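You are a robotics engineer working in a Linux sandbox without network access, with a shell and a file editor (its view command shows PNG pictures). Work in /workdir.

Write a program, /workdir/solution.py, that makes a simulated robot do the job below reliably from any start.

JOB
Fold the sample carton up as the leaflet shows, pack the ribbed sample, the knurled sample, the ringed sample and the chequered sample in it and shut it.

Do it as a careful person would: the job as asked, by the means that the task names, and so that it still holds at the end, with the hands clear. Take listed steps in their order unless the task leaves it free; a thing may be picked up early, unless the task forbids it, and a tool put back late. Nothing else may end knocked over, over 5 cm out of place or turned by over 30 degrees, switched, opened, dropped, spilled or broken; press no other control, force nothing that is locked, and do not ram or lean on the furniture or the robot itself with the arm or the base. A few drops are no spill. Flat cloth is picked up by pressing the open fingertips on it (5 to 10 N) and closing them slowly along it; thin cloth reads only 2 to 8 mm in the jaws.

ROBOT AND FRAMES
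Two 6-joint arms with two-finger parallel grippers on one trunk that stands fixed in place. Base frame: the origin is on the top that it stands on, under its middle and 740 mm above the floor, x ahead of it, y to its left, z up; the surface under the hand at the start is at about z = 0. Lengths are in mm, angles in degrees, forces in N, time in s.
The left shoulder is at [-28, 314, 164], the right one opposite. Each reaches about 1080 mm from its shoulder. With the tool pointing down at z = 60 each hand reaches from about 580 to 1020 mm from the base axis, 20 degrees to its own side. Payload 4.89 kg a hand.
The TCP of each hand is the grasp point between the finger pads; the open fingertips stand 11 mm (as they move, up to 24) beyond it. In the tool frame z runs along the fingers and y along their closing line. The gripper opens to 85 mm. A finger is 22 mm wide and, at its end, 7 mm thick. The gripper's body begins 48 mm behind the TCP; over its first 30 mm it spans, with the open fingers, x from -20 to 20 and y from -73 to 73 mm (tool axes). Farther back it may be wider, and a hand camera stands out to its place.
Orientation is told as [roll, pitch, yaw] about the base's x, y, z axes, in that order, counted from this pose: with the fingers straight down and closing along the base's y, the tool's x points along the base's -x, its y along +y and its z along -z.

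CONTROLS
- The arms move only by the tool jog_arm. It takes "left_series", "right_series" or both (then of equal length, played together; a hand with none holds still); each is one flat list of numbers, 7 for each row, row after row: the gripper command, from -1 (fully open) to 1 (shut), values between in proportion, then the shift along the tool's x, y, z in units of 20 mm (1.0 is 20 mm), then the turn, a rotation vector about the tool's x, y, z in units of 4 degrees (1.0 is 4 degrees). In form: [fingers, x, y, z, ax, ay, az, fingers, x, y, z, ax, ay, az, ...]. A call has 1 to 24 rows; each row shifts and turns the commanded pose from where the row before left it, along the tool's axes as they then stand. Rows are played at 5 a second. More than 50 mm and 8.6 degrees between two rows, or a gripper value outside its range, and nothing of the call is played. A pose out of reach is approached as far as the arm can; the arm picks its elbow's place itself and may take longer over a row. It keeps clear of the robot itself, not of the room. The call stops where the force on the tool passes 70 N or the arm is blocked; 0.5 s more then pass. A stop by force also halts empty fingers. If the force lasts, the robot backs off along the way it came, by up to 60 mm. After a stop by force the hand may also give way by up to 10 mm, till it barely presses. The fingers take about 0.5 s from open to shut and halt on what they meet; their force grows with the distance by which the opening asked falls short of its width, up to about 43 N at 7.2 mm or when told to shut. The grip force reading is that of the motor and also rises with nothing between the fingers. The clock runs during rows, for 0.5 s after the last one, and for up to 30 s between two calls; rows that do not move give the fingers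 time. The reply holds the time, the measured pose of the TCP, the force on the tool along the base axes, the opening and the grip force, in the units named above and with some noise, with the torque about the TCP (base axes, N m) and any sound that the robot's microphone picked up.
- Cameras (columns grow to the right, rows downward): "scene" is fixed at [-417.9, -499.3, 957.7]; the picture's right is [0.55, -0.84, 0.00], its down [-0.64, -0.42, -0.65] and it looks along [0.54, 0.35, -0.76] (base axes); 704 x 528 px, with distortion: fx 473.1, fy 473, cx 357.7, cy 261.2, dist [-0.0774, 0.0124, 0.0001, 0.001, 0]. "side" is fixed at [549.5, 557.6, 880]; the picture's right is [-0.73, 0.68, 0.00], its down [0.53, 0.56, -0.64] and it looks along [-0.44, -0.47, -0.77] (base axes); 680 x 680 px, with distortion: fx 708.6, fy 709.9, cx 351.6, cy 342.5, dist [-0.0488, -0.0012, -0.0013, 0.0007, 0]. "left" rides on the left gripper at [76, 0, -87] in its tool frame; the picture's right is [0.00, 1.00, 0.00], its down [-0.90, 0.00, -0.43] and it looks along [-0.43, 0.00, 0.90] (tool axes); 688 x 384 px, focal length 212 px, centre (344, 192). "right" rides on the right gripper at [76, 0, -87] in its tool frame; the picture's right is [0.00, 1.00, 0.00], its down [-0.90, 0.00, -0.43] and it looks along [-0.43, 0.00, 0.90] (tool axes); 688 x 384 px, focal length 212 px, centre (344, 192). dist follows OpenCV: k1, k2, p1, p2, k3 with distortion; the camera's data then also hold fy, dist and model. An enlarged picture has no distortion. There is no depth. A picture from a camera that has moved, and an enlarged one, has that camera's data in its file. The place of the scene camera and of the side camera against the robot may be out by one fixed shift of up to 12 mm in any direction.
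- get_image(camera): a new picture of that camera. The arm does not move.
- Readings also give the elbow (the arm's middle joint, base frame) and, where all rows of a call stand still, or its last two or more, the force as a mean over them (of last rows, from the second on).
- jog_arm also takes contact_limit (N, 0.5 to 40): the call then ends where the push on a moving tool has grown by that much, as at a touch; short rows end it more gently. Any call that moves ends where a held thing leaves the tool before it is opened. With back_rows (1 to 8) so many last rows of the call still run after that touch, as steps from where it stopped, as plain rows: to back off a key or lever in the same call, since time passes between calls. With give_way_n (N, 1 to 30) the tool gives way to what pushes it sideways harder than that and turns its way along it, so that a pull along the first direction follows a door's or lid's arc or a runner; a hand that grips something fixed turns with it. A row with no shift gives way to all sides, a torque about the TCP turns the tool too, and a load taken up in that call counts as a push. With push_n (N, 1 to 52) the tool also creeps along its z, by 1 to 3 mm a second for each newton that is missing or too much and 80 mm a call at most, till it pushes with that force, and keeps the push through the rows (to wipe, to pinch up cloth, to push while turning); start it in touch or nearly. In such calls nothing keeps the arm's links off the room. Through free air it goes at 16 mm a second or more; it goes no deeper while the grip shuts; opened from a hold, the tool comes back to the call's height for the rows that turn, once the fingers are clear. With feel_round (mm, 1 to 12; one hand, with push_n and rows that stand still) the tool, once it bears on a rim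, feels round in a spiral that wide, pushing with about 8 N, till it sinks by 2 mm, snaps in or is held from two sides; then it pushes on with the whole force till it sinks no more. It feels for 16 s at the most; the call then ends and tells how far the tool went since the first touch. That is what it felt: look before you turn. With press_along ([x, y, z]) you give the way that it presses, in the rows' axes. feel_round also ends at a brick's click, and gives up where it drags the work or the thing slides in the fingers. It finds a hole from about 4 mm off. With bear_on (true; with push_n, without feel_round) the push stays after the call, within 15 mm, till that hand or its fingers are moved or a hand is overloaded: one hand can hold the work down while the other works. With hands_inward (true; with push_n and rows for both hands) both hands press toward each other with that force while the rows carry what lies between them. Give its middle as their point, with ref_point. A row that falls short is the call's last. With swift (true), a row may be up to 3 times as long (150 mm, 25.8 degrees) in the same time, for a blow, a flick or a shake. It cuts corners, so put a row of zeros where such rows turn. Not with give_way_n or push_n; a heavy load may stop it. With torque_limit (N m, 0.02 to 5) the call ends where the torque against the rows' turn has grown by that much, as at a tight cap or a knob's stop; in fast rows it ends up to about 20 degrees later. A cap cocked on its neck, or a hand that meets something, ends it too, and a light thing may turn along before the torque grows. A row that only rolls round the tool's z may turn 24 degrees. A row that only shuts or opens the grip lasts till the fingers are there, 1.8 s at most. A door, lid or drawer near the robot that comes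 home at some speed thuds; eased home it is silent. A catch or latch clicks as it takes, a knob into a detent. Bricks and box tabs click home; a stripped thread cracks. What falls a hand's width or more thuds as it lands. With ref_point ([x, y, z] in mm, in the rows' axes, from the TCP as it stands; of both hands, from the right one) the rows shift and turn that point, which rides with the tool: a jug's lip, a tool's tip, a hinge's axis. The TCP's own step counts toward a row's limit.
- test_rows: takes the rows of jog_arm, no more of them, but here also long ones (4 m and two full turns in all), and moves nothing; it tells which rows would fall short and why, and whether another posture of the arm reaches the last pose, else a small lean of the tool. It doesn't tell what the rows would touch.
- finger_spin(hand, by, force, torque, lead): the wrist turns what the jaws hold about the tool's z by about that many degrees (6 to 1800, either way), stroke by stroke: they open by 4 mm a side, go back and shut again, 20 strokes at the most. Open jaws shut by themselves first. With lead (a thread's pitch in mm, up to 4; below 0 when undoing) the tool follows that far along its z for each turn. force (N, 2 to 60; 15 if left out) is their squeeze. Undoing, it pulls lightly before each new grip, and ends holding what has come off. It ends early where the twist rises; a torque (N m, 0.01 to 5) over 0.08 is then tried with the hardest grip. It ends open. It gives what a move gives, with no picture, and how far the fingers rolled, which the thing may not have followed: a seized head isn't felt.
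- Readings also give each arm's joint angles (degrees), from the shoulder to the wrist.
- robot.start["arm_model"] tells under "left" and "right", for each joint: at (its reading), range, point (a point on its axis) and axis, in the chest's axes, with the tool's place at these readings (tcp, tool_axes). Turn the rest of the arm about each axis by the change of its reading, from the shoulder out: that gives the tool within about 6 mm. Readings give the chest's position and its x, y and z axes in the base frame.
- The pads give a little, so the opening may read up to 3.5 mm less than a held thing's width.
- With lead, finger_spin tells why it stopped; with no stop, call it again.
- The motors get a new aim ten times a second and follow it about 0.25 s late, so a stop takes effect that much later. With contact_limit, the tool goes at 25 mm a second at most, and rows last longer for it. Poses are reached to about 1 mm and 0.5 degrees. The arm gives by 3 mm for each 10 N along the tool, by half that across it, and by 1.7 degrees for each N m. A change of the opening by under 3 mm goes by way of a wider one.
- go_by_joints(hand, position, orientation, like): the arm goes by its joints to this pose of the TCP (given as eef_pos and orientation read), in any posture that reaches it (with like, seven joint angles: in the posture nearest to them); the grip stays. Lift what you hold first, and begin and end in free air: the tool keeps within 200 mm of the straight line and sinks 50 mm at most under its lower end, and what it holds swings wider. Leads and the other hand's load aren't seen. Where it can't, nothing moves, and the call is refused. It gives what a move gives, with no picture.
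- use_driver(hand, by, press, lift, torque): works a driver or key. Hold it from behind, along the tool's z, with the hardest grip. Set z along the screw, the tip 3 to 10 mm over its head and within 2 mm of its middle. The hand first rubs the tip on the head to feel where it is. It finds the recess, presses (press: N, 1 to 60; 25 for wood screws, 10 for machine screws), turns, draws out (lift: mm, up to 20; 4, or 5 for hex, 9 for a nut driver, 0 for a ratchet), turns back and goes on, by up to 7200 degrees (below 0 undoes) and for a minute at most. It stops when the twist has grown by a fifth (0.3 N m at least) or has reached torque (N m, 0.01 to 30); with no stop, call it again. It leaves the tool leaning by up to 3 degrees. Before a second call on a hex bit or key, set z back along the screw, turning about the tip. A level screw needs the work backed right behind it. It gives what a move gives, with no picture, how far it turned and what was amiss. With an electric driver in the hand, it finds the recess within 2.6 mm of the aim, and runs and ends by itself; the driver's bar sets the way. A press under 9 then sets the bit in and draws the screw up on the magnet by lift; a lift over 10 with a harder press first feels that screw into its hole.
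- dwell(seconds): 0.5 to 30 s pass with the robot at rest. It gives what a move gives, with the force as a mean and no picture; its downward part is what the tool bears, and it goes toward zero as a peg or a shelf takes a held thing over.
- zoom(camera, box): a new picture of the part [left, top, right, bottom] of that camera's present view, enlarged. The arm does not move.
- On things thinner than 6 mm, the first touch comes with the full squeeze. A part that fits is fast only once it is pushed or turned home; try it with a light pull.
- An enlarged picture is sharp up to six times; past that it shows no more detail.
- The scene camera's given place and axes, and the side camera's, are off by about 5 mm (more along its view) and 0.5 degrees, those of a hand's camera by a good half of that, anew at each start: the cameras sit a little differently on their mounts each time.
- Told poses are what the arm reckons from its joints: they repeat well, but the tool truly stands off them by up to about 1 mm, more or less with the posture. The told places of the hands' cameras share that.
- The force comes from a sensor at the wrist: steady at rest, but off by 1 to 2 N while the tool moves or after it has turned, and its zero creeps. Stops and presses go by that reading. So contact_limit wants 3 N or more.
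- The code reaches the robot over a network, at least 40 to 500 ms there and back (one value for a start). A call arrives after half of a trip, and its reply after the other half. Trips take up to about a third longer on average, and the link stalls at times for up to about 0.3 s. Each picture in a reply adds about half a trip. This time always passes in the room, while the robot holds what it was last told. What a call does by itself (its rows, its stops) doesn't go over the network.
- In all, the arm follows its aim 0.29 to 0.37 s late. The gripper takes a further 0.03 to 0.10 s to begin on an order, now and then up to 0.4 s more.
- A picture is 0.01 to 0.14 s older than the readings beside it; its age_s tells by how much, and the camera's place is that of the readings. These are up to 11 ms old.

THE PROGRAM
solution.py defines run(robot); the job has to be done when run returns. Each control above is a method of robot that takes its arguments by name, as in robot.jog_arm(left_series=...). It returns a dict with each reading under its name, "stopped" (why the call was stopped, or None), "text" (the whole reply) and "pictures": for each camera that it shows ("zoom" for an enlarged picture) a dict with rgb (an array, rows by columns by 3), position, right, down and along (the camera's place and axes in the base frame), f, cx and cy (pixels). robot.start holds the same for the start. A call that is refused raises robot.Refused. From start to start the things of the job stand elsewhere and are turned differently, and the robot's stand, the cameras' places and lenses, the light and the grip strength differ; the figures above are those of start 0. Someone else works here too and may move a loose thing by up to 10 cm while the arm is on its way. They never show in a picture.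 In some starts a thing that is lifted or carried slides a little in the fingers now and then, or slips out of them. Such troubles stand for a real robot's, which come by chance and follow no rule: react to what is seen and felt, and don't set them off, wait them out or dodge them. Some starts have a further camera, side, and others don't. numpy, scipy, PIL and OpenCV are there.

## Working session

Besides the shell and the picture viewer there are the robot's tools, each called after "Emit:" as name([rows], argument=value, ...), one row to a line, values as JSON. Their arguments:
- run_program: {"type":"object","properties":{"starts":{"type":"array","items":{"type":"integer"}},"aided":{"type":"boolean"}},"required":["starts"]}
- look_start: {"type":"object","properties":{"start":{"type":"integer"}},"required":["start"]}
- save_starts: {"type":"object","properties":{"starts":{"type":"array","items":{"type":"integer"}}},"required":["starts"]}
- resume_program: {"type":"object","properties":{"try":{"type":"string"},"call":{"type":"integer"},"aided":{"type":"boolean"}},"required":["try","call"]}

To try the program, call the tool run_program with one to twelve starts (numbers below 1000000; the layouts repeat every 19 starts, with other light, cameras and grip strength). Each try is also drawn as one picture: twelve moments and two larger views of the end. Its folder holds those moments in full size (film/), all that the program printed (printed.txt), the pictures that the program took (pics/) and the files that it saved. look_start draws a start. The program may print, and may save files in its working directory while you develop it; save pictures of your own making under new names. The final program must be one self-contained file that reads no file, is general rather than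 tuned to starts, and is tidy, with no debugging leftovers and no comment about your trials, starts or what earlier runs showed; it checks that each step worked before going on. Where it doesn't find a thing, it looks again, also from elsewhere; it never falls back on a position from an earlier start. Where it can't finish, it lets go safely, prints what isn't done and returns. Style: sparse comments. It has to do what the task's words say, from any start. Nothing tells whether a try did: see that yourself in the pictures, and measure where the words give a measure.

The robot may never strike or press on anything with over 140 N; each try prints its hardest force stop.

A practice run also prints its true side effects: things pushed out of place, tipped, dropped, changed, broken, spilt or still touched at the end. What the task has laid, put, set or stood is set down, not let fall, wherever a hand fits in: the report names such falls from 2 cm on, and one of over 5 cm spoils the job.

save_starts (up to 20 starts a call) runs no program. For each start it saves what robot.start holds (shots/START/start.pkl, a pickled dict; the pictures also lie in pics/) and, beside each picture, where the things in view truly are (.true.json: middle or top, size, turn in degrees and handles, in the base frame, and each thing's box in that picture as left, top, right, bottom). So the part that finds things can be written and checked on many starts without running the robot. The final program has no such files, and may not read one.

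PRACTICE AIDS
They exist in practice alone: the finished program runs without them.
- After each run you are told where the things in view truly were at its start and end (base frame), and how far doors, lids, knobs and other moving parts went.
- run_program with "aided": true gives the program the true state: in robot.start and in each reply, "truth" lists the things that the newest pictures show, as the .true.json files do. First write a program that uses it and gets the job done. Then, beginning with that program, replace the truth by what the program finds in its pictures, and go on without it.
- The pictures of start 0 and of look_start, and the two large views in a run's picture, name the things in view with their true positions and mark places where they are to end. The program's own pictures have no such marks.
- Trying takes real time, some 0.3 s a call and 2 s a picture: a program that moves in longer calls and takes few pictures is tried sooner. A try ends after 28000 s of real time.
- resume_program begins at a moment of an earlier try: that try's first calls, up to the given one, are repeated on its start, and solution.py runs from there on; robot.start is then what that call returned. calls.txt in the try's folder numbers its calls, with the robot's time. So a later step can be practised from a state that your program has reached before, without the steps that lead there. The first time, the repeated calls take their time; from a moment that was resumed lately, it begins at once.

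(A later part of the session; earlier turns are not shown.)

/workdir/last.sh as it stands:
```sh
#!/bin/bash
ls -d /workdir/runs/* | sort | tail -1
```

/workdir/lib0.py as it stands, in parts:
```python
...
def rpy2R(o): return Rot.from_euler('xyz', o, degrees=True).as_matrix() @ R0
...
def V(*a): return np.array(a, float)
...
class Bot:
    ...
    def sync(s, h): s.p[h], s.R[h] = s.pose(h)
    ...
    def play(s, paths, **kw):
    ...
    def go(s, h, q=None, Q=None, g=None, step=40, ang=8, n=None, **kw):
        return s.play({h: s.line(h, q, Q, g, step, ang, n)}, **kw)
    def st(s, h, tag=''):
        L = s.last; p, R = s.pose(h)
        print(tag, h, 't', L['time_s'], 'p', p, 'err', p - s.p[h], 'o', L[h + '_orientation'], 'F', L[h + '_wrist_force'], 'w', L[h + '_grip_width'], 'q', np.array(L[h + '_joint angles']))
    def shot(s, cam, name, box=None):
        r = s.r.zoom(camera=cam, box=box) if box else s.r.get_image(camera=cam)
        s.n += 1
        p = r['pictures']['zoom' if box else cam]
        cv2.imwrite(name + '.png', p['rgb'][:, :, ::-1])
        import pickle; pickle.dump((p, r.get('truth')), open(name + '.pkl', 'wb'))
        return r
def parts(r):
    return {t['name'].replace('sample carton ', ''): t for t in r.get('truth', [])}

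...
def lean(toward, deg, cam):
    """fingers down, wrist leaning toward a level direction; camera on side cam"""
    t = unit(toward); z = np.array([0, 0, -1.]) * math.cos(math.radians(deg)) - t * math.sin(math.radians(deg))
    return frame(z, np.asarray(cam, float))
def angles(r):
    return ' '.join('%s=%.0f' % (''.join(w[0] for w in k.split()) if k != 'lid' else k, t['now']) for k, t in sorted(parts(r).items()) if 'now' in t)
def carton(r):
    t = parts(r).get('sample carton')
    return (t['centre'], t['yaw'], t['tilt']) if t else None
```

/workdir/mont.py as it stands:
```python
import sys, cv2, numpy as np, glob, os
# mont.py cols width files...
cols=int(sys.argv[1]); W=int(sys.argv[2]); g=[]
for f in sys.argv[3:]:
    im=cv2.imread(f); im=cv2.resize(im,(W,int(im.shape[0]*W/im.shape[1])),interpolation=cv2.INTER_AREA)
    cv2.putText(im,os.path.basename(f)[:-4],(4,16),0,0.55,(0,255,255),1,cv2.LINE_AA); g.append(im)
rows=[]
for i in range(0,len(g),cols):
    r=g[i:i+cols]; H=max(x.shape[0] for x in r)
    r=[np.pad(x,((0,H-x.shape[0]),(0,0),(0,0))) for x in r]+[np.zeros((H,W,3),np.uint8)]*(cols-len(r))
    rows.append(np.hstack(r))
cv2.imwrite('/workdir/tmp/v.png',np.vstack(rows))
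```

View /workdir/tmp/v.png

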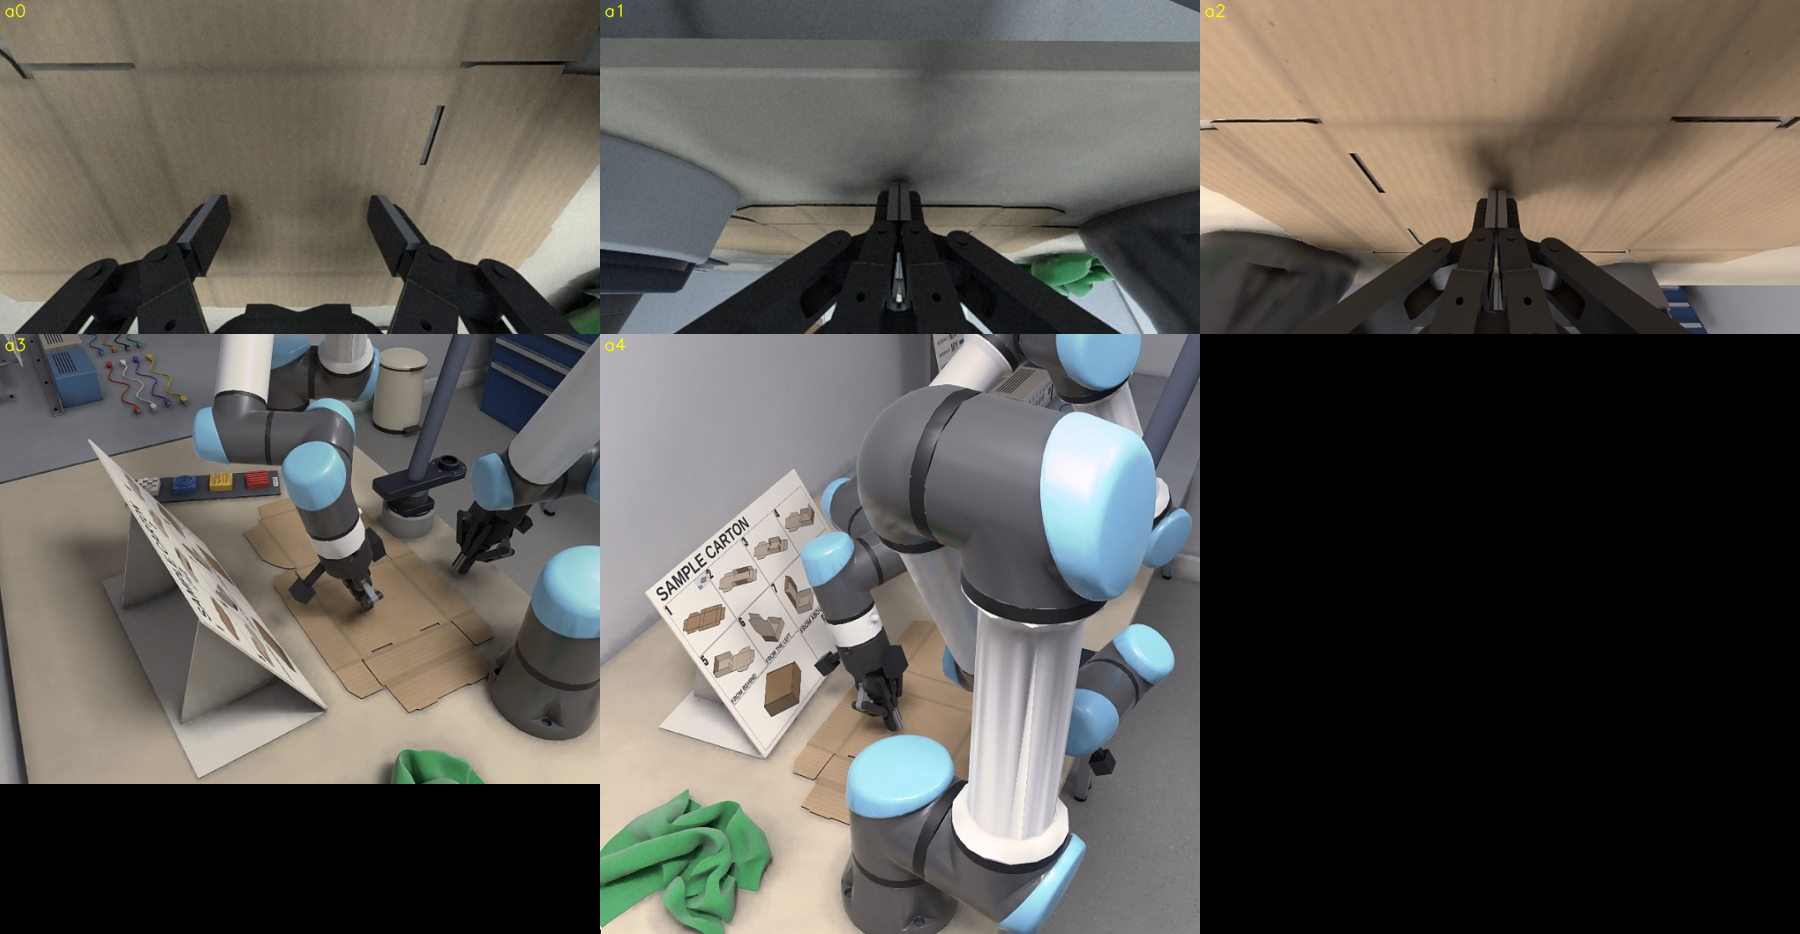

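```bash
cd /workdir
cat > e.py <<'E'
X,Y,Z=V(1,0,0),V(0,1,0),V(0,0,1)
def tipgo(b,h,t,R,g=1,**kw): return b.go(h,t-R[:,2]*24,R,g,**kw)
def cs(a): return math.cos(math.radians(a)), math.sin(math.radians(a))
def run(robot):
    b=Bot(robot)
    b.go('right',V(200.3,164.3,23),n=2); b.st('right','hold')
    out=V(-math.cos(.017),-math.sin(.017),0); H=V(172,164,1.5)+out*81.5
    def pose(a,s,dl,th):
        c,sn=cs(a); d=out*c+Z*sn; nrm=out*sn-Z*c
        R=lean(out,th,out)
        if a+th<90: corner=H+d*(50-dl)+nrm*1.5*min(1,a/20)+R[:,2]*s
        else: corner=H+d*(50-s)+nrm*1.5
        return corner+R[:,0]*11-R[:,2]*24,R,1
    p,R,_=pose(0,1.3,-8,0)
    b.go('left',p+Z*12,R); b.go('left',p,R,step=4); b.st('left','low')
    b.go('left',pose(0,1.3,4,0)[0],step=2,contact_limit=4); b.st('left','edge'); print('expected',pose(0,1.3,0,0)[0])
    def P(a): return pose(a,np.interp(a,[35,60],[1.3,12]),np.interp(a,[20,40],[1.2,0]),min(30,max(0,a-5)*.8))
    def seg(a0,a1,st=5):
        n=max(1,int(abs(a1-a0)/st))
        b.play({'left':[P(a) for a in np.linspace(a0,a1,n+1)]+[P(a1)]*2})
        L=b.last; print(a1,'F',L['left_wrist_force'],'Fr',L['right_wrist_force'],carton(L),angles(L))
    seg(0,0); seg(0,10,3); seg(10,25); seg(25,45); seg(45,65); seg(65,90)
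    r=b.shot('right','a0'); print(angles(r))
    def back():
        p,R=b.p['left'],b.R['left']
        b.go('left',V(35,164,50)); r=b.shot('left','tmp'); print('free',b.last['left_wrist_force'],angles(r))
        b.go('left',p,R,step=15)
    back(); seg(90,115); back(); seg(115,135)
    b.shot('scene','a1',[250,180,560,420])
    b.go('left',V(35,164,50)); r=b.shot('left','a2'); print('free',angles(r))
    robot.dwell(seconds=10); r=b.shot('left','tmp'); print('10s',angles(r))
E
cat lib0.py kin.py e.py > solution.py
```

```text
(no output)
```

Emit:
resume_program(try="007_start6", call=15, aided=true)

```text
start 6: the program ran to its end; ended at 70 s after 24 calls; force stops 0; side effects: parcel is still touched; picture: runs/008_start6/film.png
truly, at the start (base frame, mm): sample carton middle [210.0, 164.0, 2.0], turned 179.0 degrees; ribbed sample middle [204.0, -254.0, 16.0], turned -108.0 degrees; sample carton inside top [210.0, 162.0, 3.0], turned 179.0 degrees; knurled sample middle [275.0, -280.0, 16.0], turned -113.0 degrees; ringed sample middle [347.0, -307.0, 16.0], turned -109.0 degrees; chequered sample middle [418.0, -334.0, 16.0], turned -112.0 degrees; sample carton leaflet middle [453.0, 102.0, 133.0], turned -86.0 degrees; sample carton left back ear middle [315.0, 51.0, 2.0], turned to 0.0 degrees (shut 90.0, open 0.0); sample carton left lid wing middle [303.0, -60.0, 2.0], turned to 0.0 degrees (shut 90.0, open 0.0); sample carton left side middle [317.0, 162.0, 2.0], turned to -0.0 degrees (shut 90.0, open 0.0); sample carton left front ear middle [319.0, 275.0, 2.0], turned to -0.0 degrees (shut 90.0, open 0.0); sample carton back wall middle [208.0, 52.0, 2.0], turned to -0.0 degrees (shut 90.0, open 0.0); sample carton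 lid middle [206.0, -55.0, 2.0], turned to 0.0 degrees (shut 90.0, open 0.0)
truly, at the end (base frame, mm): sample carton middle [174.0, 164.0, 2.0], turned -179.0 degrees; ribbed sample middle [204.0, -254.0, 16.0], turned -108.0 degrees; sample carton inside top [174.0, 163.0, 3.0], turned -179.0 degrees; knurled sample middle [275.0, -280.0, 16.0], turned -113.0 degrees; ringed sample middle [347.0, -307.0, 16.0], turned -109.0 degrees; chequered sample middle [418.0, -334.0, 16.0], turned -112.0 degrees; sample carton right side middle [67.0, 163.0, 2.0], turned to 1.2 degrees (shut 90.0, open 0.0); sample carton left side middle [281.0, 165.0, 2.0], turned to 0.2 degrees (shut 90.0, open 0.0); sample carton back wall middle [175.0, 52.0, 2.0], turned to 0.0 degrees (shut 90.0, open 0.0); sample carton front wall middle [173.0, 277.0, 2.0], turned to 0.2 degrees (shut 90.0, open 0.0); sample carton right front ear middle [66.0, 276.0, 2.0], turned to 0.3 degrees (shut 90.0, open 0.0); sample carton right back ear middle [68.0, 52.0, 2.0], turned to 0.4 degrees (shut 90.0, open 0.0); sample carton left back ear middle [282.0, 54.0, 2.0], turned to 0.4 degrees (shut 90.0, open 0.0); sample carton left front ear middle [280.0, 278.0, 2.0], turned to 0.3 degrees (shut 90.0, open 0.0); sample carton wall top middle [173.0, 305.0, 2.0], turned to -0.0 degrees (shut 90.0, open 0.0); sample carton inner wall middle [172.0, 334.0, 2.0], turned to -0.0 degrees (shut 90.0, open 0.0)
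truly, parts that move: sample carton left back ear turns from 90 (shut) to 0 (open) degrees: 0 at the start, 0 to 0.4 on the way, 0.4 at the end; sample carton left lid wing turns from 90 (shut) to 0 (open) degrees: 0 at the start, 0 to 0 on the way, 0 at the end; sample carton left side turns from 90 (shut) to 0 (open) degrees: -0 at the start, -0 to 0.2 on the way, 0.2 at the end; sample carton left front ear turns from 90 (shut) to 0 (open) degrees: -0 at the start, -0 to 0.3 on the way, 0.3 at the end; sample carton back wall turns from 90 (shut) to 0 (open) degrees: -0 at the start, -0 to 0.1 on the way, 0 at the end; sample carton lid turns from 90 (shut) to 0 (open) degrees: 0 at the start, 0 to 0 on the way, 0 at the end; sample carton right side turns from 90 (shut) to 0 (open) degrees: -0 at the start, -0 to 1.2 on the way, 1.2 at the end; sample carton front wall turns from 90 (shut) to 0 (open) degrees: -0 at the start, -0 to 0.2 on the way, 0.2 at the end
hold right t 28.9 p [200.3 164.2  28.8] err [ 0.  -0.1  5.8] o [-0.2, -20.0, -179.9] F [-0.5, -8.6, 30.1] w 0.0 q [  56.7   30.3    0.   100.3  119.4   73.3 -125.1]
low left t 32.2 p [ 21.6 161.2  24.5] err [ 0.1 -0.2  0.3] o [0.1, -0.2, 0.9] F [-0.5, -0.9, 0.3] w 0.0 q [ 68.  -16.4   0.  157.6 141.1  90.2  68.9]
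STOP stopped in row 6 (left hand): the force on the tool changed by as much as was asked; the commanded pose now lies on the row's line, as far along as the tool got
edge left t 34.1 p [ 28.8 161.7  24.4] err [0. 0. 0.] o [0.1, -0.1, 0.9] F [-0.8, 0.0, -0.3] w 0.0 q [ 66.  -16.9   0.  157.8 140.8  90.1  66.9]
expected [ 29.5 161.6  24.2]
0 F [-2.6, -0.8, 0.1] Fr [2.3, -2.1, 3.3] ([174.0, 164.0, 2.0], -179.0, 0) bw=0 fw=0 iw=-0 lbe=0 lfe=0 ls=0 rbe=0 rfe=0 rs=-0 wt=-0
10 F [-0.1, 0.2, -0.7] Fr [2.2, -2.5, 2.9] ([174.0, 164.0, 2.0], -179.0, 0) bw=0 fw=0 iw=-0 lbe=0 lfe=0 ls=0 rbe=0 rfe=0 rs=1 wt=-0
25 F [0.6, 0.6, -1.1] Fr [2.2, -2.5, 2.9] ([174.0, 164.0, 2.0], -179.0, 0) bw=0 fw=0 iw=-0 lbe=0 lfe=0 ls=0 rbe=0 rfe=0 rs=1 wt=-0
45 F [0.5, 0.9, -0.5] Fr [1.9, -2.4, 3.1] ([174.0, 164.0, 2.0], -179.0, 0) bw=0 fw=0 iw=-0 lbe=0 lfe=0 ls=0 rbe=0 rfe=0 rs=1 wt=-0
65 F [0.1, 1.1, -0.7] Fr [1.6, -2.7, 2.7] ([174.0, 164.0, 2.0], -179.0, 0) bw=0 fw=0 iw=-0 lbe=0 lfe=0 ls=0 rbe=0 rfe=0 rs=1 wt=-0
90 F [0.0, 1.1, -0.6] Fr [1.9, -2.6, 2.9] ([174.0, 164.0, 2.0], -179.0, 0) bw=0 fw=0 iw=-0 lbe=0 lfe=0 ls=0 rbe=0 rfe=0 rs=1 wt=-0
bw=0 fw=0 iw=-0 lbe=0 lfe=0 ls=0 rbe=0 rfe=0 rs=1 wt=-0
free [1.0, 1.1, -0.6] bw=0 fw=0 iw=-0 lbe=0 lfe=0 ls=0 rbe=0 rfe=0 rs=1 wt=-0
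115 F [0.2, 1.1, -0.4] Fr [1.5, -2.6, 2.7] ([174.0, 164.0, 2.0], -179.0, 0) bw=0 fw=0 iw=-0 lbe=0 lfe=0 ls=0 rbe=0 rfe=0 rs=1 wt=-0
free [0.8, 0.7, -0.6] bw=0 fw=0 iw=-0 lbe=0 lfe=0 ls=0 rbe=0 rfe=0 rs=1 wt=-0
135 F [0.2, 0.7, -0.6] Fr [1.9, -2.3, 2.8] ([174.0, 164.0, 2.0], -179.0, 0) bw=0 fw=0 iw=-0 lbe=0 lfe=0 ls=0 rbe=0 rfe=0 rs=1 wt=-0
free bw=0 fw=0 iw=-0 lbe=0 lfe=0 ls=0 rbe=0 rfe=0 rs=1 wt=-0
10s bw=0 fw=0 iw=-0 lbe=0 lfe=0 ls=0 rbe=0 rfe=0 rs=1 wt=-0
```

```bash
cd /workdir; d=$(./last.sh); cat $d/calls.txt | tail -1; python3 mont.py 3 600 $d/a*.png
```

```text
39 69.8 s get_image
```

View /workdir/tmp/v.png

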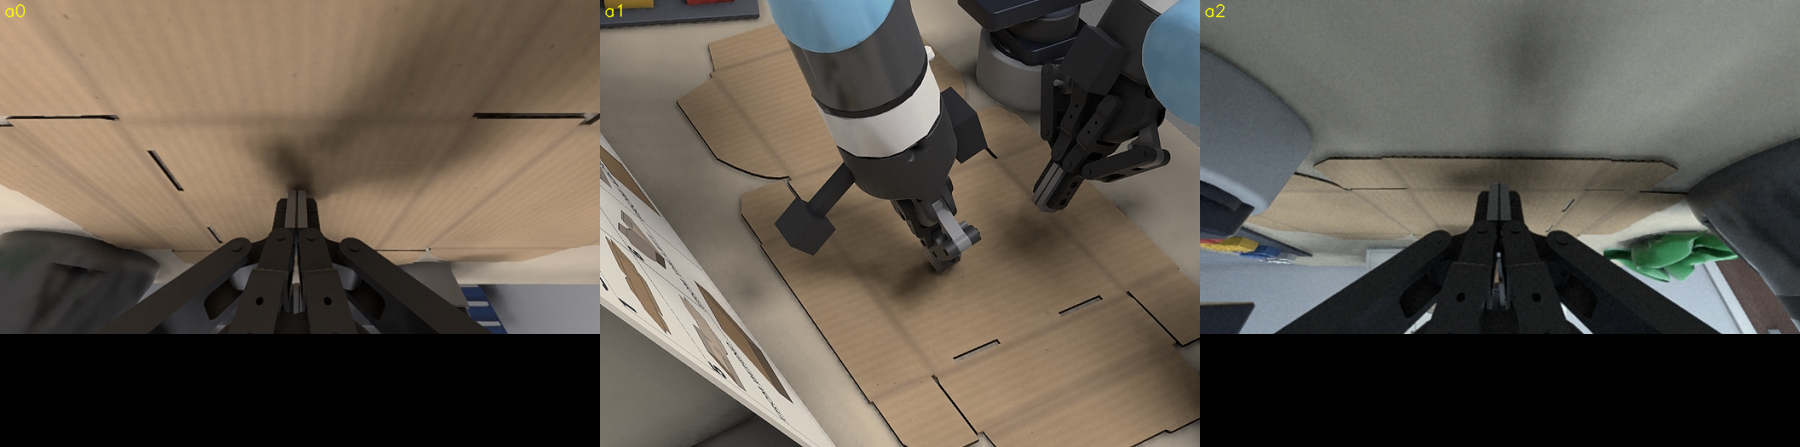

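```bash
cd /workdir; python3 - <<'E'
s=open('e.py').read()
s=s.replace("""b.go('right',V(200.3,164.3,23),n=2); b.st('right','hold')""","""b.go('right',n=8,push_n=25,bear_on=True); b.st('right','hold'); b.sync('right')""")
s=s.replace("""b.st('left','low')""","""b.st('left','low'); b.st('right')""")
s=s.replace("""b.st('left','edge');""","""b.st('left','edge'); b.st('right');""")
s=s.replace("""seg(0,0); seg(0,10,3); seg(10,25);""","""seg(0,0); seg(0,10,3)
    if parts(b.last)['right side']['now']<4: return
    seg(10,25);""")
s=s.replace("[1.2,0]","[2.0,0]").replace("    b.shot('scene','a1',[250,180,560,420])\n","")
s=s.replace("r=b.shot('left','tmp'); print('free',b.last['left_wrist_force'],angles(r))","print('free',b.last['left_wrist_force'],angles(b.last))")
open('e.py','w').write(s)
E
cat lib0.py kin.py e.py > solution.py
```

```text
(no output)
```

Emit:
resume_program(try="007_start6", call=15, aided=true)

```text
start 6: the program ran to its end; ended at 71 s after 21 calls; force stops 0; side effects: parcel is still touched; picture: runs/009_start6/film.png
truly, at the start (base frame, mm): sample carton middle [210.0, 164.0, 2.0], turned 179.0 degrees; ribbed sample middle [204.0, -254.0, 16.0], turned -108.0 degrees; sample carton inside top [210.0, 162.0, 3.0], turned 179.0 degrees; knurled sample middle [275.0, -280.0, 16.0], turned -113.0 degrees; ringed sample middle [347.0, -307.0, 16.0], turned -109.0 degrees; chequered sample middle [418.0, -334.0, 16.0], turned -112.0 degrees; sample carton leaflet middle [453.0, 102.0, 133.0], turned -86.0 degrees; sample carton left back ear middle [315.0, 51.0, 2.0], turned to 0.0 degrees (shut 90.0, open 0.0); sample carton left lid wing middle [303.0, -60.0, 2.0], turned to 0.0 degrees (shut 90.0, open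 0.0); sample carton left side middle [317.0, 162.0, 2.0], turned to -0.0 degrees (shut 90.0, open 0.0); sample carton left front ear middle [319.0, 275.0, 2.0], turned to -0.0 degrees (shut 90.0, open 0.0); sample carton back wall middle [208.0, 52.0, 2.0], turned to -0.0 degrees (shut 90.0, open 0.0); sample carton lid middle [206.0, -55.0, 2.0], turned to 0.0 degrees (shut 90.0, open 0.0)
truly, at the end (base frame, mm): sample carton middle [172.0, 165.0, 2.0], turned -179.0 degrees; ribbed sample middle [204.0, -254.0, 16.0], turned -108.0 degrees; sample carton inside top [172.0, 163.0, 3.0], turned -179.0 degrees; knurled sample middle [275.0, -280.0, 16.0], turned -113.0 degrees; ringed sample middle [347.0, -307.0, 16.0], turned -109.0 degrees; chequered sample middle [418.0, -334.0, 16.0], turned -112.0 degrees; sample carton right side middle [81.0, 164.0, 25.0], turned to 68.9 degrees (shut 90.0, open 0.0); sample carton left side middle [279.0, 166.0, 2.0], turned to 0.2 degrees (shut 90.0, open 0.0); sample carton back wall middle [173.0, 53.0, 2.0], turned to 0.1 degrees (shut 90.0, open 0.0); sample carton front wall middle [171.0, 277.0, 2.0], turned to 0.0 degrees (shut 90.0, open 0.0); sample carton right front ear middle [80.0, 277.0, 25.0], turned to 0.1 degrees (shut 90.0, open 0.0); sample carton right back ear middle [83.0, 52.0, 25.0], turned to 0.0 degrees (shut 90.0, open 0.0); sample carton left back ear middle [280.0, 54.0, 2.0], turned to 0.4 degrees (shut 90.0, open 0.0); sample carton left front ear middle [278.0, 279.0, 2.0], turned to 0.3 degrees (shut 90.0, open 0.0); sample carton wall top middle [171.0, 306.0, 2.0], turned to -0.0 degrees (shut 90.0, open 0.0); sample carton inner wall middle [171.0, 335.0, 2.0], turned to -0.0 degrees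 (shut 90.0, open 0.0)
truly, parts that move: sample carton left back ear turns from 90 (shut) to 0 (open) degrees: 0 at the start, 0 to 0.4 on the way, 0.4 at the end; sample carton left lid wing turns from 90 (shut) to 0 (open) degrees: 0 at the start, 0 to 0 on the way, 0 at the end; sample carton left side turns from 90 (shut) to 0 (open) degrees: -0 at the start, -0 to 0.2 on the way, 0.2 at the end; sample carton left front ear turns from 90 (shut) to 0 (open) degrees: -0 at the start, -0 to 0.3 on the way, 0.3 at the end; sample carton back wall turns from 90 (shut) to 0 (open) degrees: -0 at the start, -0 to 0.1 on the way, 0.1 at the end; sample carton lid turns from 90 (shut) to 0 (open) degrees: 0 at the start, 0 to 0 on the way, 0 at the end; sample carton right side turns from 90 (shut) to 0 (open) degrees: 0.3 at the start, 0.2 to 132.9 on the way, 68.9 at the end; sample carton front wall turns from 90 (shut) to 0 (open) degrees: 0.2 at the start, 0 to 0.2 on the way, 0 at the end
hold right t 30.1 p [200.1 164.2  28.9] err [-0.1  0.1 -0.2] o [-0.2, -19.6, -179.9] F [6.1, -7.4, 23.9] w 0.0 q [  56.8   30.2    0.   100.4  119.8   73.6 -124.8]
low left t 33.3 p [ 21.6 161.1  23.9] err [ 0.1 -0.3 -0.3] o [0.1, -0.1, 1.1] F [-1.0, -0.8, 0.4] w 0.0 q [ 67.8 -16.4   0.  157.7 141.2  90.1  68.8]
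 right t 33.3 p [200.  164.3  28.9] err [-0.1  0.1  0. ] o [-0.3, -19.6, -179.9] F [5.9, -6.9, 23.5] w 0.0 q [  56.8   30.2    0.   100.4  119.8   73.5 -124.8]
STOP stopped in row 6 (left hand): the force on the tool changed by as much as was asked; the commanded pose now lies on the row's line, as far along as the tool got
edge left t 35.2 p [ 28.3 161.5  23.9] err [0. 0. 0.] o [0.0, -0.1, 1.1] F [-0.9, -0.2, -0.7] w 0.0 q [ 66.  -16.8   0.  157.9 141.   90.1  67.1]
 right t 35.2 p [199.9 164.3  28.9] err [-0.2  0.1  0. ] o [-0.3, -19.6, -179.9] F [5.7, -6.9, 23.3] w 0.0 q [  56.8   30.2    0.   100.4  119.8   73.5 -124.8]
expected [ 29.5 161.6  24.2]
0 F [-10.7, 0.4, 1.5] Fr [5.8, -6.7, 23.7] ([172.0, 164.0, 2.0], -179.0, 0) bw=0 fw=0 iw=-0 lbe=0 lfe=0 ls=0 rbe=0 rfe=0 rs=0 wt=-0
10 F [-10.9, 0.1, -2.6] Fr [6.4, -6.5, 23.4] ([172.0, 165.0, 2.0], -179.0, 0) bw=0 fw=0 iw=-0 lbe=0 lfe=0 ls=0 rbe=0 rfe=0 rs=8 wt=-0
25 F [-9.7, 2.5, -1.9] Fr [7.6, -5.6, 22.7] ([173.0, 165.0, 2.0], -179.0, 0) bw=0 fw=0 iw=-0 lbe=0 lfe=0 ls=0 rbe=0 rfe=0 rs=22 wt=-0
45 F [-5.1, 1.0, -1.5] Fr [7.6, -5.4, 22.9] ([173.0, 165.0, 2.0], -179.0, 0) bw=0 fw=0 iw=-0 lbe=0 lfe=0 ls=0 rbe=0 rfe=0 rs=43 wt=-0
65 F [-4.5, -1.3, -1.3] Fr [7.3, -5.5, 22.9] ([173.0, 165.0, 2.0], -179.0, 0) bw=0 fw=0 iw=-0 lbe=0 lfe=0 ls=0 rbe=0 rfe=0 rs=62 wt=-0
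90 F [-4.1, 0.1, -1.2] Fr [7.4, -5.1, 22.9] ([173.0, 165.0, 2.0], -179.0, 0) bw=0 fw=0 iw=-0 lbe=0 lfe=0 ls=0 rbe=0 rfe=0 rs=88 wt=-0
bw=0 fw=0 iw=-0 lbe=0 lfe=0 ls=0 rbe=0 rfe=0 rs=88 wt=-0
free [0.5, 0.7, -0.8] bw=0 fw=0 iw=-0 lbe=0 lfe=0 ls=0 rbe=0 rfe=0 rs=47 wt=-0
115 F [-3.8, 1.0, -0.3] Fr [7.0, -5.2, 22.9] ([173.0, 165.0, 2.0], -179.0, 0) bw=0 fw=0 iw=-0 lbe=0 lfe=0 ls=0 rbe=0 rfe=0 rs=113 wt=-0
free [1.2, 0.9, -0.6] bw=0 fw=0 iw=-0 lbe=0 lfe=0 ls=0 rbe=0 rfe=0 rs=57 wt=-0
135 F [-2.5, 0.6, 1.8] Fr [6.6, -4.9, 22.8] ([172.0, 165.0, 2.0], -179.0, 0) bw=0 fw=0 iw=-0 lbe=0 lfe=0 ls=0 rbe=0 rfe=0 rs=133 wt=-0
free bw=0 fw=0 iw=-0 lbe=0 lfe=0 ls=0 rbe=0 rfe=0 rs=69 wt=-0
10s bw=0 fw=0 iw=-0 lbe=0 lfe=0 ls=0 rbe=0 rfe=0 rs=69 wt=-0
```

```bash
cd /workdir
cat > e.py <<'E'
X,Y,Z=V(1,0,0),V(0,1,0),V(0,0,1)
def cs(a): return math.cos(math.radians(a)), math.sin(math.radians(a))
def run(robot):
    b=Bot(robot); b.g['left']=1
    out=V(-math.cos(.017),-math.sin(.017),0); H=V(172,164,1.5)+out*81.5
    def pose(a,s,dl,th):
        c,sn=cs(a); d=out*c+Z*sn; nrm=out*sn-Z*c
        R=lean(out,th,out)
        corner=H+d*(50-s)+nrm*1.5
        return corner+R[:,0]*11-R[:,2]*24,R,1
    def P(a): return pose(a,12,0,min(30,max(0,180-a)))
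    def seg(a0,a1,st=10):
        n=max(1,int(abs(a1-a0)/st))
        b.play({'left':[P(a) for a in np.linspace(a0,a1,n+1)]+[P(a1)]*2})
        L=b.last; print(a1,'F',L['left_wrist_force'],carton(L),angles(L).split('rs=')[-1])
    def back(a):
        b.play({'left':[P(x) for x in np.linspace(a,60,10)]+[P(60)]*2}); print('   free',b.last['left_wrist_force'],angles(b.last).split('rs=')[-1])
    seg(65,133); back(133)
    seg(65,133); robot.dwell(seconds=8); back(133)
    seg(65,155); back(155)
    seg(65,168); seg(168,176,4); back(176)
    seg(65,176)
    b.go('left',b.p['left']+out*14,n=2)
    b.go('left',n=8,push_n=30); b.st('left'); print(angles(b.last)); b.sync('left')
    b.shot('right','a0')
    back(176)
    b.shot('right','a1')
E
cat lib0.py kin.py e.py > solution.py; tail -1 runs/009*/calls.txt
```

```text
36 70.5 s get_image
```

Emit:
resume_program(try="009_start6", call=33, aided=true)

```text
start 6: the program crashed; ended at 87 s after 8 calls; force stops 0; side effects: parcel is still touched; picture: runs/010_start6/film.png
truly, at the start (base frame, mm): sample carton middle [210.0, 164.0, 2.0], turned 179.0 degrees; ribbed sample middle [204.0, -254.0, 16.0], turned -108.0 degrees; sample carton inside top [210.0, 162.0, 3.0], turned 179.0 degrees; knurled sample middle [275.0, -280.0, 16.0], turned -113.0 degrees; ringed sample middle [347.0, -307.0, 16.0], turned -109.0 degrees; chequered sample middle [418.0, -334.0, 16.0], turned -112.0 degrees; sample carton leaflet middle [453.0, 102.0, 133.0], turned -86.0 degrees; sample carton left back ear middle [315.0, 51.0, 2.0], turned to 0.0 degrees (shut 90.0, open 0.0); sample carton left lid wing middle [303.0, -60.0, 2.0], turned to 0.0 degrees (shut 90.0, open 0.0); sample carton left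 side middle [317.0, 162.0, 2.0], turned to -0.0 degrees (shut 90.0, open 0.0); sample carton left front ear middle [319.0, 275.0, 2.0], turned to -0.0 degrees (shut 90.0, open 0.0); sample carton back wall middle [208.0, 52.0, 2.0], turned to -0.0 degrees (shut 90.0, open 0.0); sample carton lid middle [206.0, -55.0, 2.0], turned to 0.0 degrees (shut 90.0, open 0.0)
truly, at the end (base frame, mm): sample carton middle [172.0, 165.0, 2.0], turned -179.0 degrees; ribbed sample middle [204.0, -254.0, 16.0], turned -108.0 degrees; sample carton inside top [172.0, 163.0, 3.0], turned -179.0 degrees; knurled sample middle [275.0, -280.0, 16.0], turned -113.0 degrees; ringed sample middle [347.0, -307.0, 16.0], turned -109.0 degrees; chequered sample middle [418.0, -334.0, 16.0], turned -112.0 degrees; sample carton right side middle [87.0, 164.0, 27.0], turned to 82.1 degrees (shut 90.0, open 0.0); sample carton left side middle [279.0, 166.0, 2.0], turned to 0.2 degrees (shut 90.0, open 0.0); sample carton right back ear middle [83.0, 53.0, 26.0], turned to -10.5 degrees (shut 90.0, open 0.0); sample carton back wall middle [173.0, 53.0, 2.0], turned to 0.1 degrees (shut 90.0, open 0.0); sample carton front wall middle [171.0, 277.0, 2.0], turned to 0.0 degrees (shut 90.0, open 0.0); sample carton right front ear middle [81.0, 276.0, 26.0], turned to -10.5 degrees (shut 90.0, open 0.0); sample carton left back ear middle [280.0, 54.0, 2.0], turned to 0.4 degrees (shut 90.0, open 0.0); sample carton left front ear middle [278.0, 279.0, 2.0], turned to 0.3 degrees (shut 90.0, open 0.0); sample carton wall top middle [171.0, 306.0, 2.0], turned to -0.0 degrees (shut 90.0, open 0.0); sample carton inner wall middle [170.0, 335.0, 2.0], turned to -0.0 degrees (shut 90.0, open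 0.0)
truly, parts that move: sample carton left back ear turns from 90 (shut) to 0 (open) degrees: 0 at the start, 0 to 0.4 on the way, 0.4 at the end; sample carton left lid wing turns from 90 (shut) to 0 (open) degrees: 0 at the start, 0 to 0 on the way, 0 at the end; sample carton left side turns from 90 (shut) to 0 (open) degrees: -0 at the start, -0 to 0.2 on the way, 0.2 at the end; sample carton left front ear turns from 90 (shut) to 0 (open) degrees: -0 at the start, -0 to 0.3 on the way, 0.3 at the end; sample carton back wall turns from 90 (shut) to 0 (open) degrees: -0 at the start, -0 to 0.1 on the way, 0.1 at the end; sample carton lid turns from 90 (shut) to 0 (open) degrees: 0 at the start, 0 to 0 on the way, 0 at the end; sample carton right side turns from 90 (shut) to 0 (open) degrees: 0.3 at the start, 0.2 to 146.5 on the way, 82.1 at the end; sample carton front wall turns from 90 (shut) to 0 (open) degrees: 0.2 at the start, 0 to 0.2 on the way, 0 at the end
133 F [-2.0, -1.3, 1.8] ([172.0, 165.0, 2.0], -179.0, 0) 130 wt=-0
   free [1.4, 1.2, -0.3] 72 wt=-0
133 F [-2.3, 0.6, 1.8] ([172.0, 165.0, 2.0], -179.0, 0) 131 wt=-0
   free [1.3, 1.0, -0.5] 77 wt=-0
155 F [-8.8, 2.1, 12.5] ([172.0, 165.0, 1.0], -179.0, 0) 146 wt=-0
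   free [1.4, 0.9, -0.6] 82 wt=-0
Traceback (most recent call last):
  File "solution.py", line 174, in run
    seg(65,168); seg(168,176,4); back(176)
    ~~~^^^^^^^^
  File "solution.py", line 167, in seg
    b.play({'left':[P(a) for a in np.linspace(a0,a1,n+1)]+[P(a1)]*2})
    ~~~~~~^^^^^^^^^^^^^^^^^^^^^^^^^^^^^^^^^^^^^^^^^^^^^^^^^^^^^^^^^^^
  File "solution.py", line 40, in play
    s.last = s.r.jog_arm(**a, **kw); s.n += 1
             ~~~~~~~~~~~^^^^^^^^^^^
Refused: row 11 steps farther than a row can; nothing moved
```

```bash
cd /workdir
cat > e.py <<'E'
def run(robot):
    b=Bot(robot)
    c,yaw,_=carton(robot.start); c=V(*c)
    b.go('left',b.p['left']*V(1,1,0)+V(0,0,380))
    Q=rpy2R([0,0,0]); c[1]-=20
    b.go('left',V(c[0]+60,c[1],300),Q); b.go('left',V(c[0],c[1],15),Q,-0.8); b.go('left',None,n=1); b.st('left')
    b.go('left',n=3,push_n=15); b.st('left','push'); b.sync('left'); print(carton(b.last))
    for k in range(2):
        b.go('left',b.p['left']+V(45,0,0),step=10,push_n=15); b.st('left','drag'); b.sync('left'); print(carton(b.last),angles(b.last))
    b.go('left',None,rpy2R([0,0,15]),ang=3,push_n=15); b.st('left','turn'); b.sync('left'); print(carton(b.last))
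E
cat lib0.py kin.py e.py > solution.py
```

```text
(no output)
```

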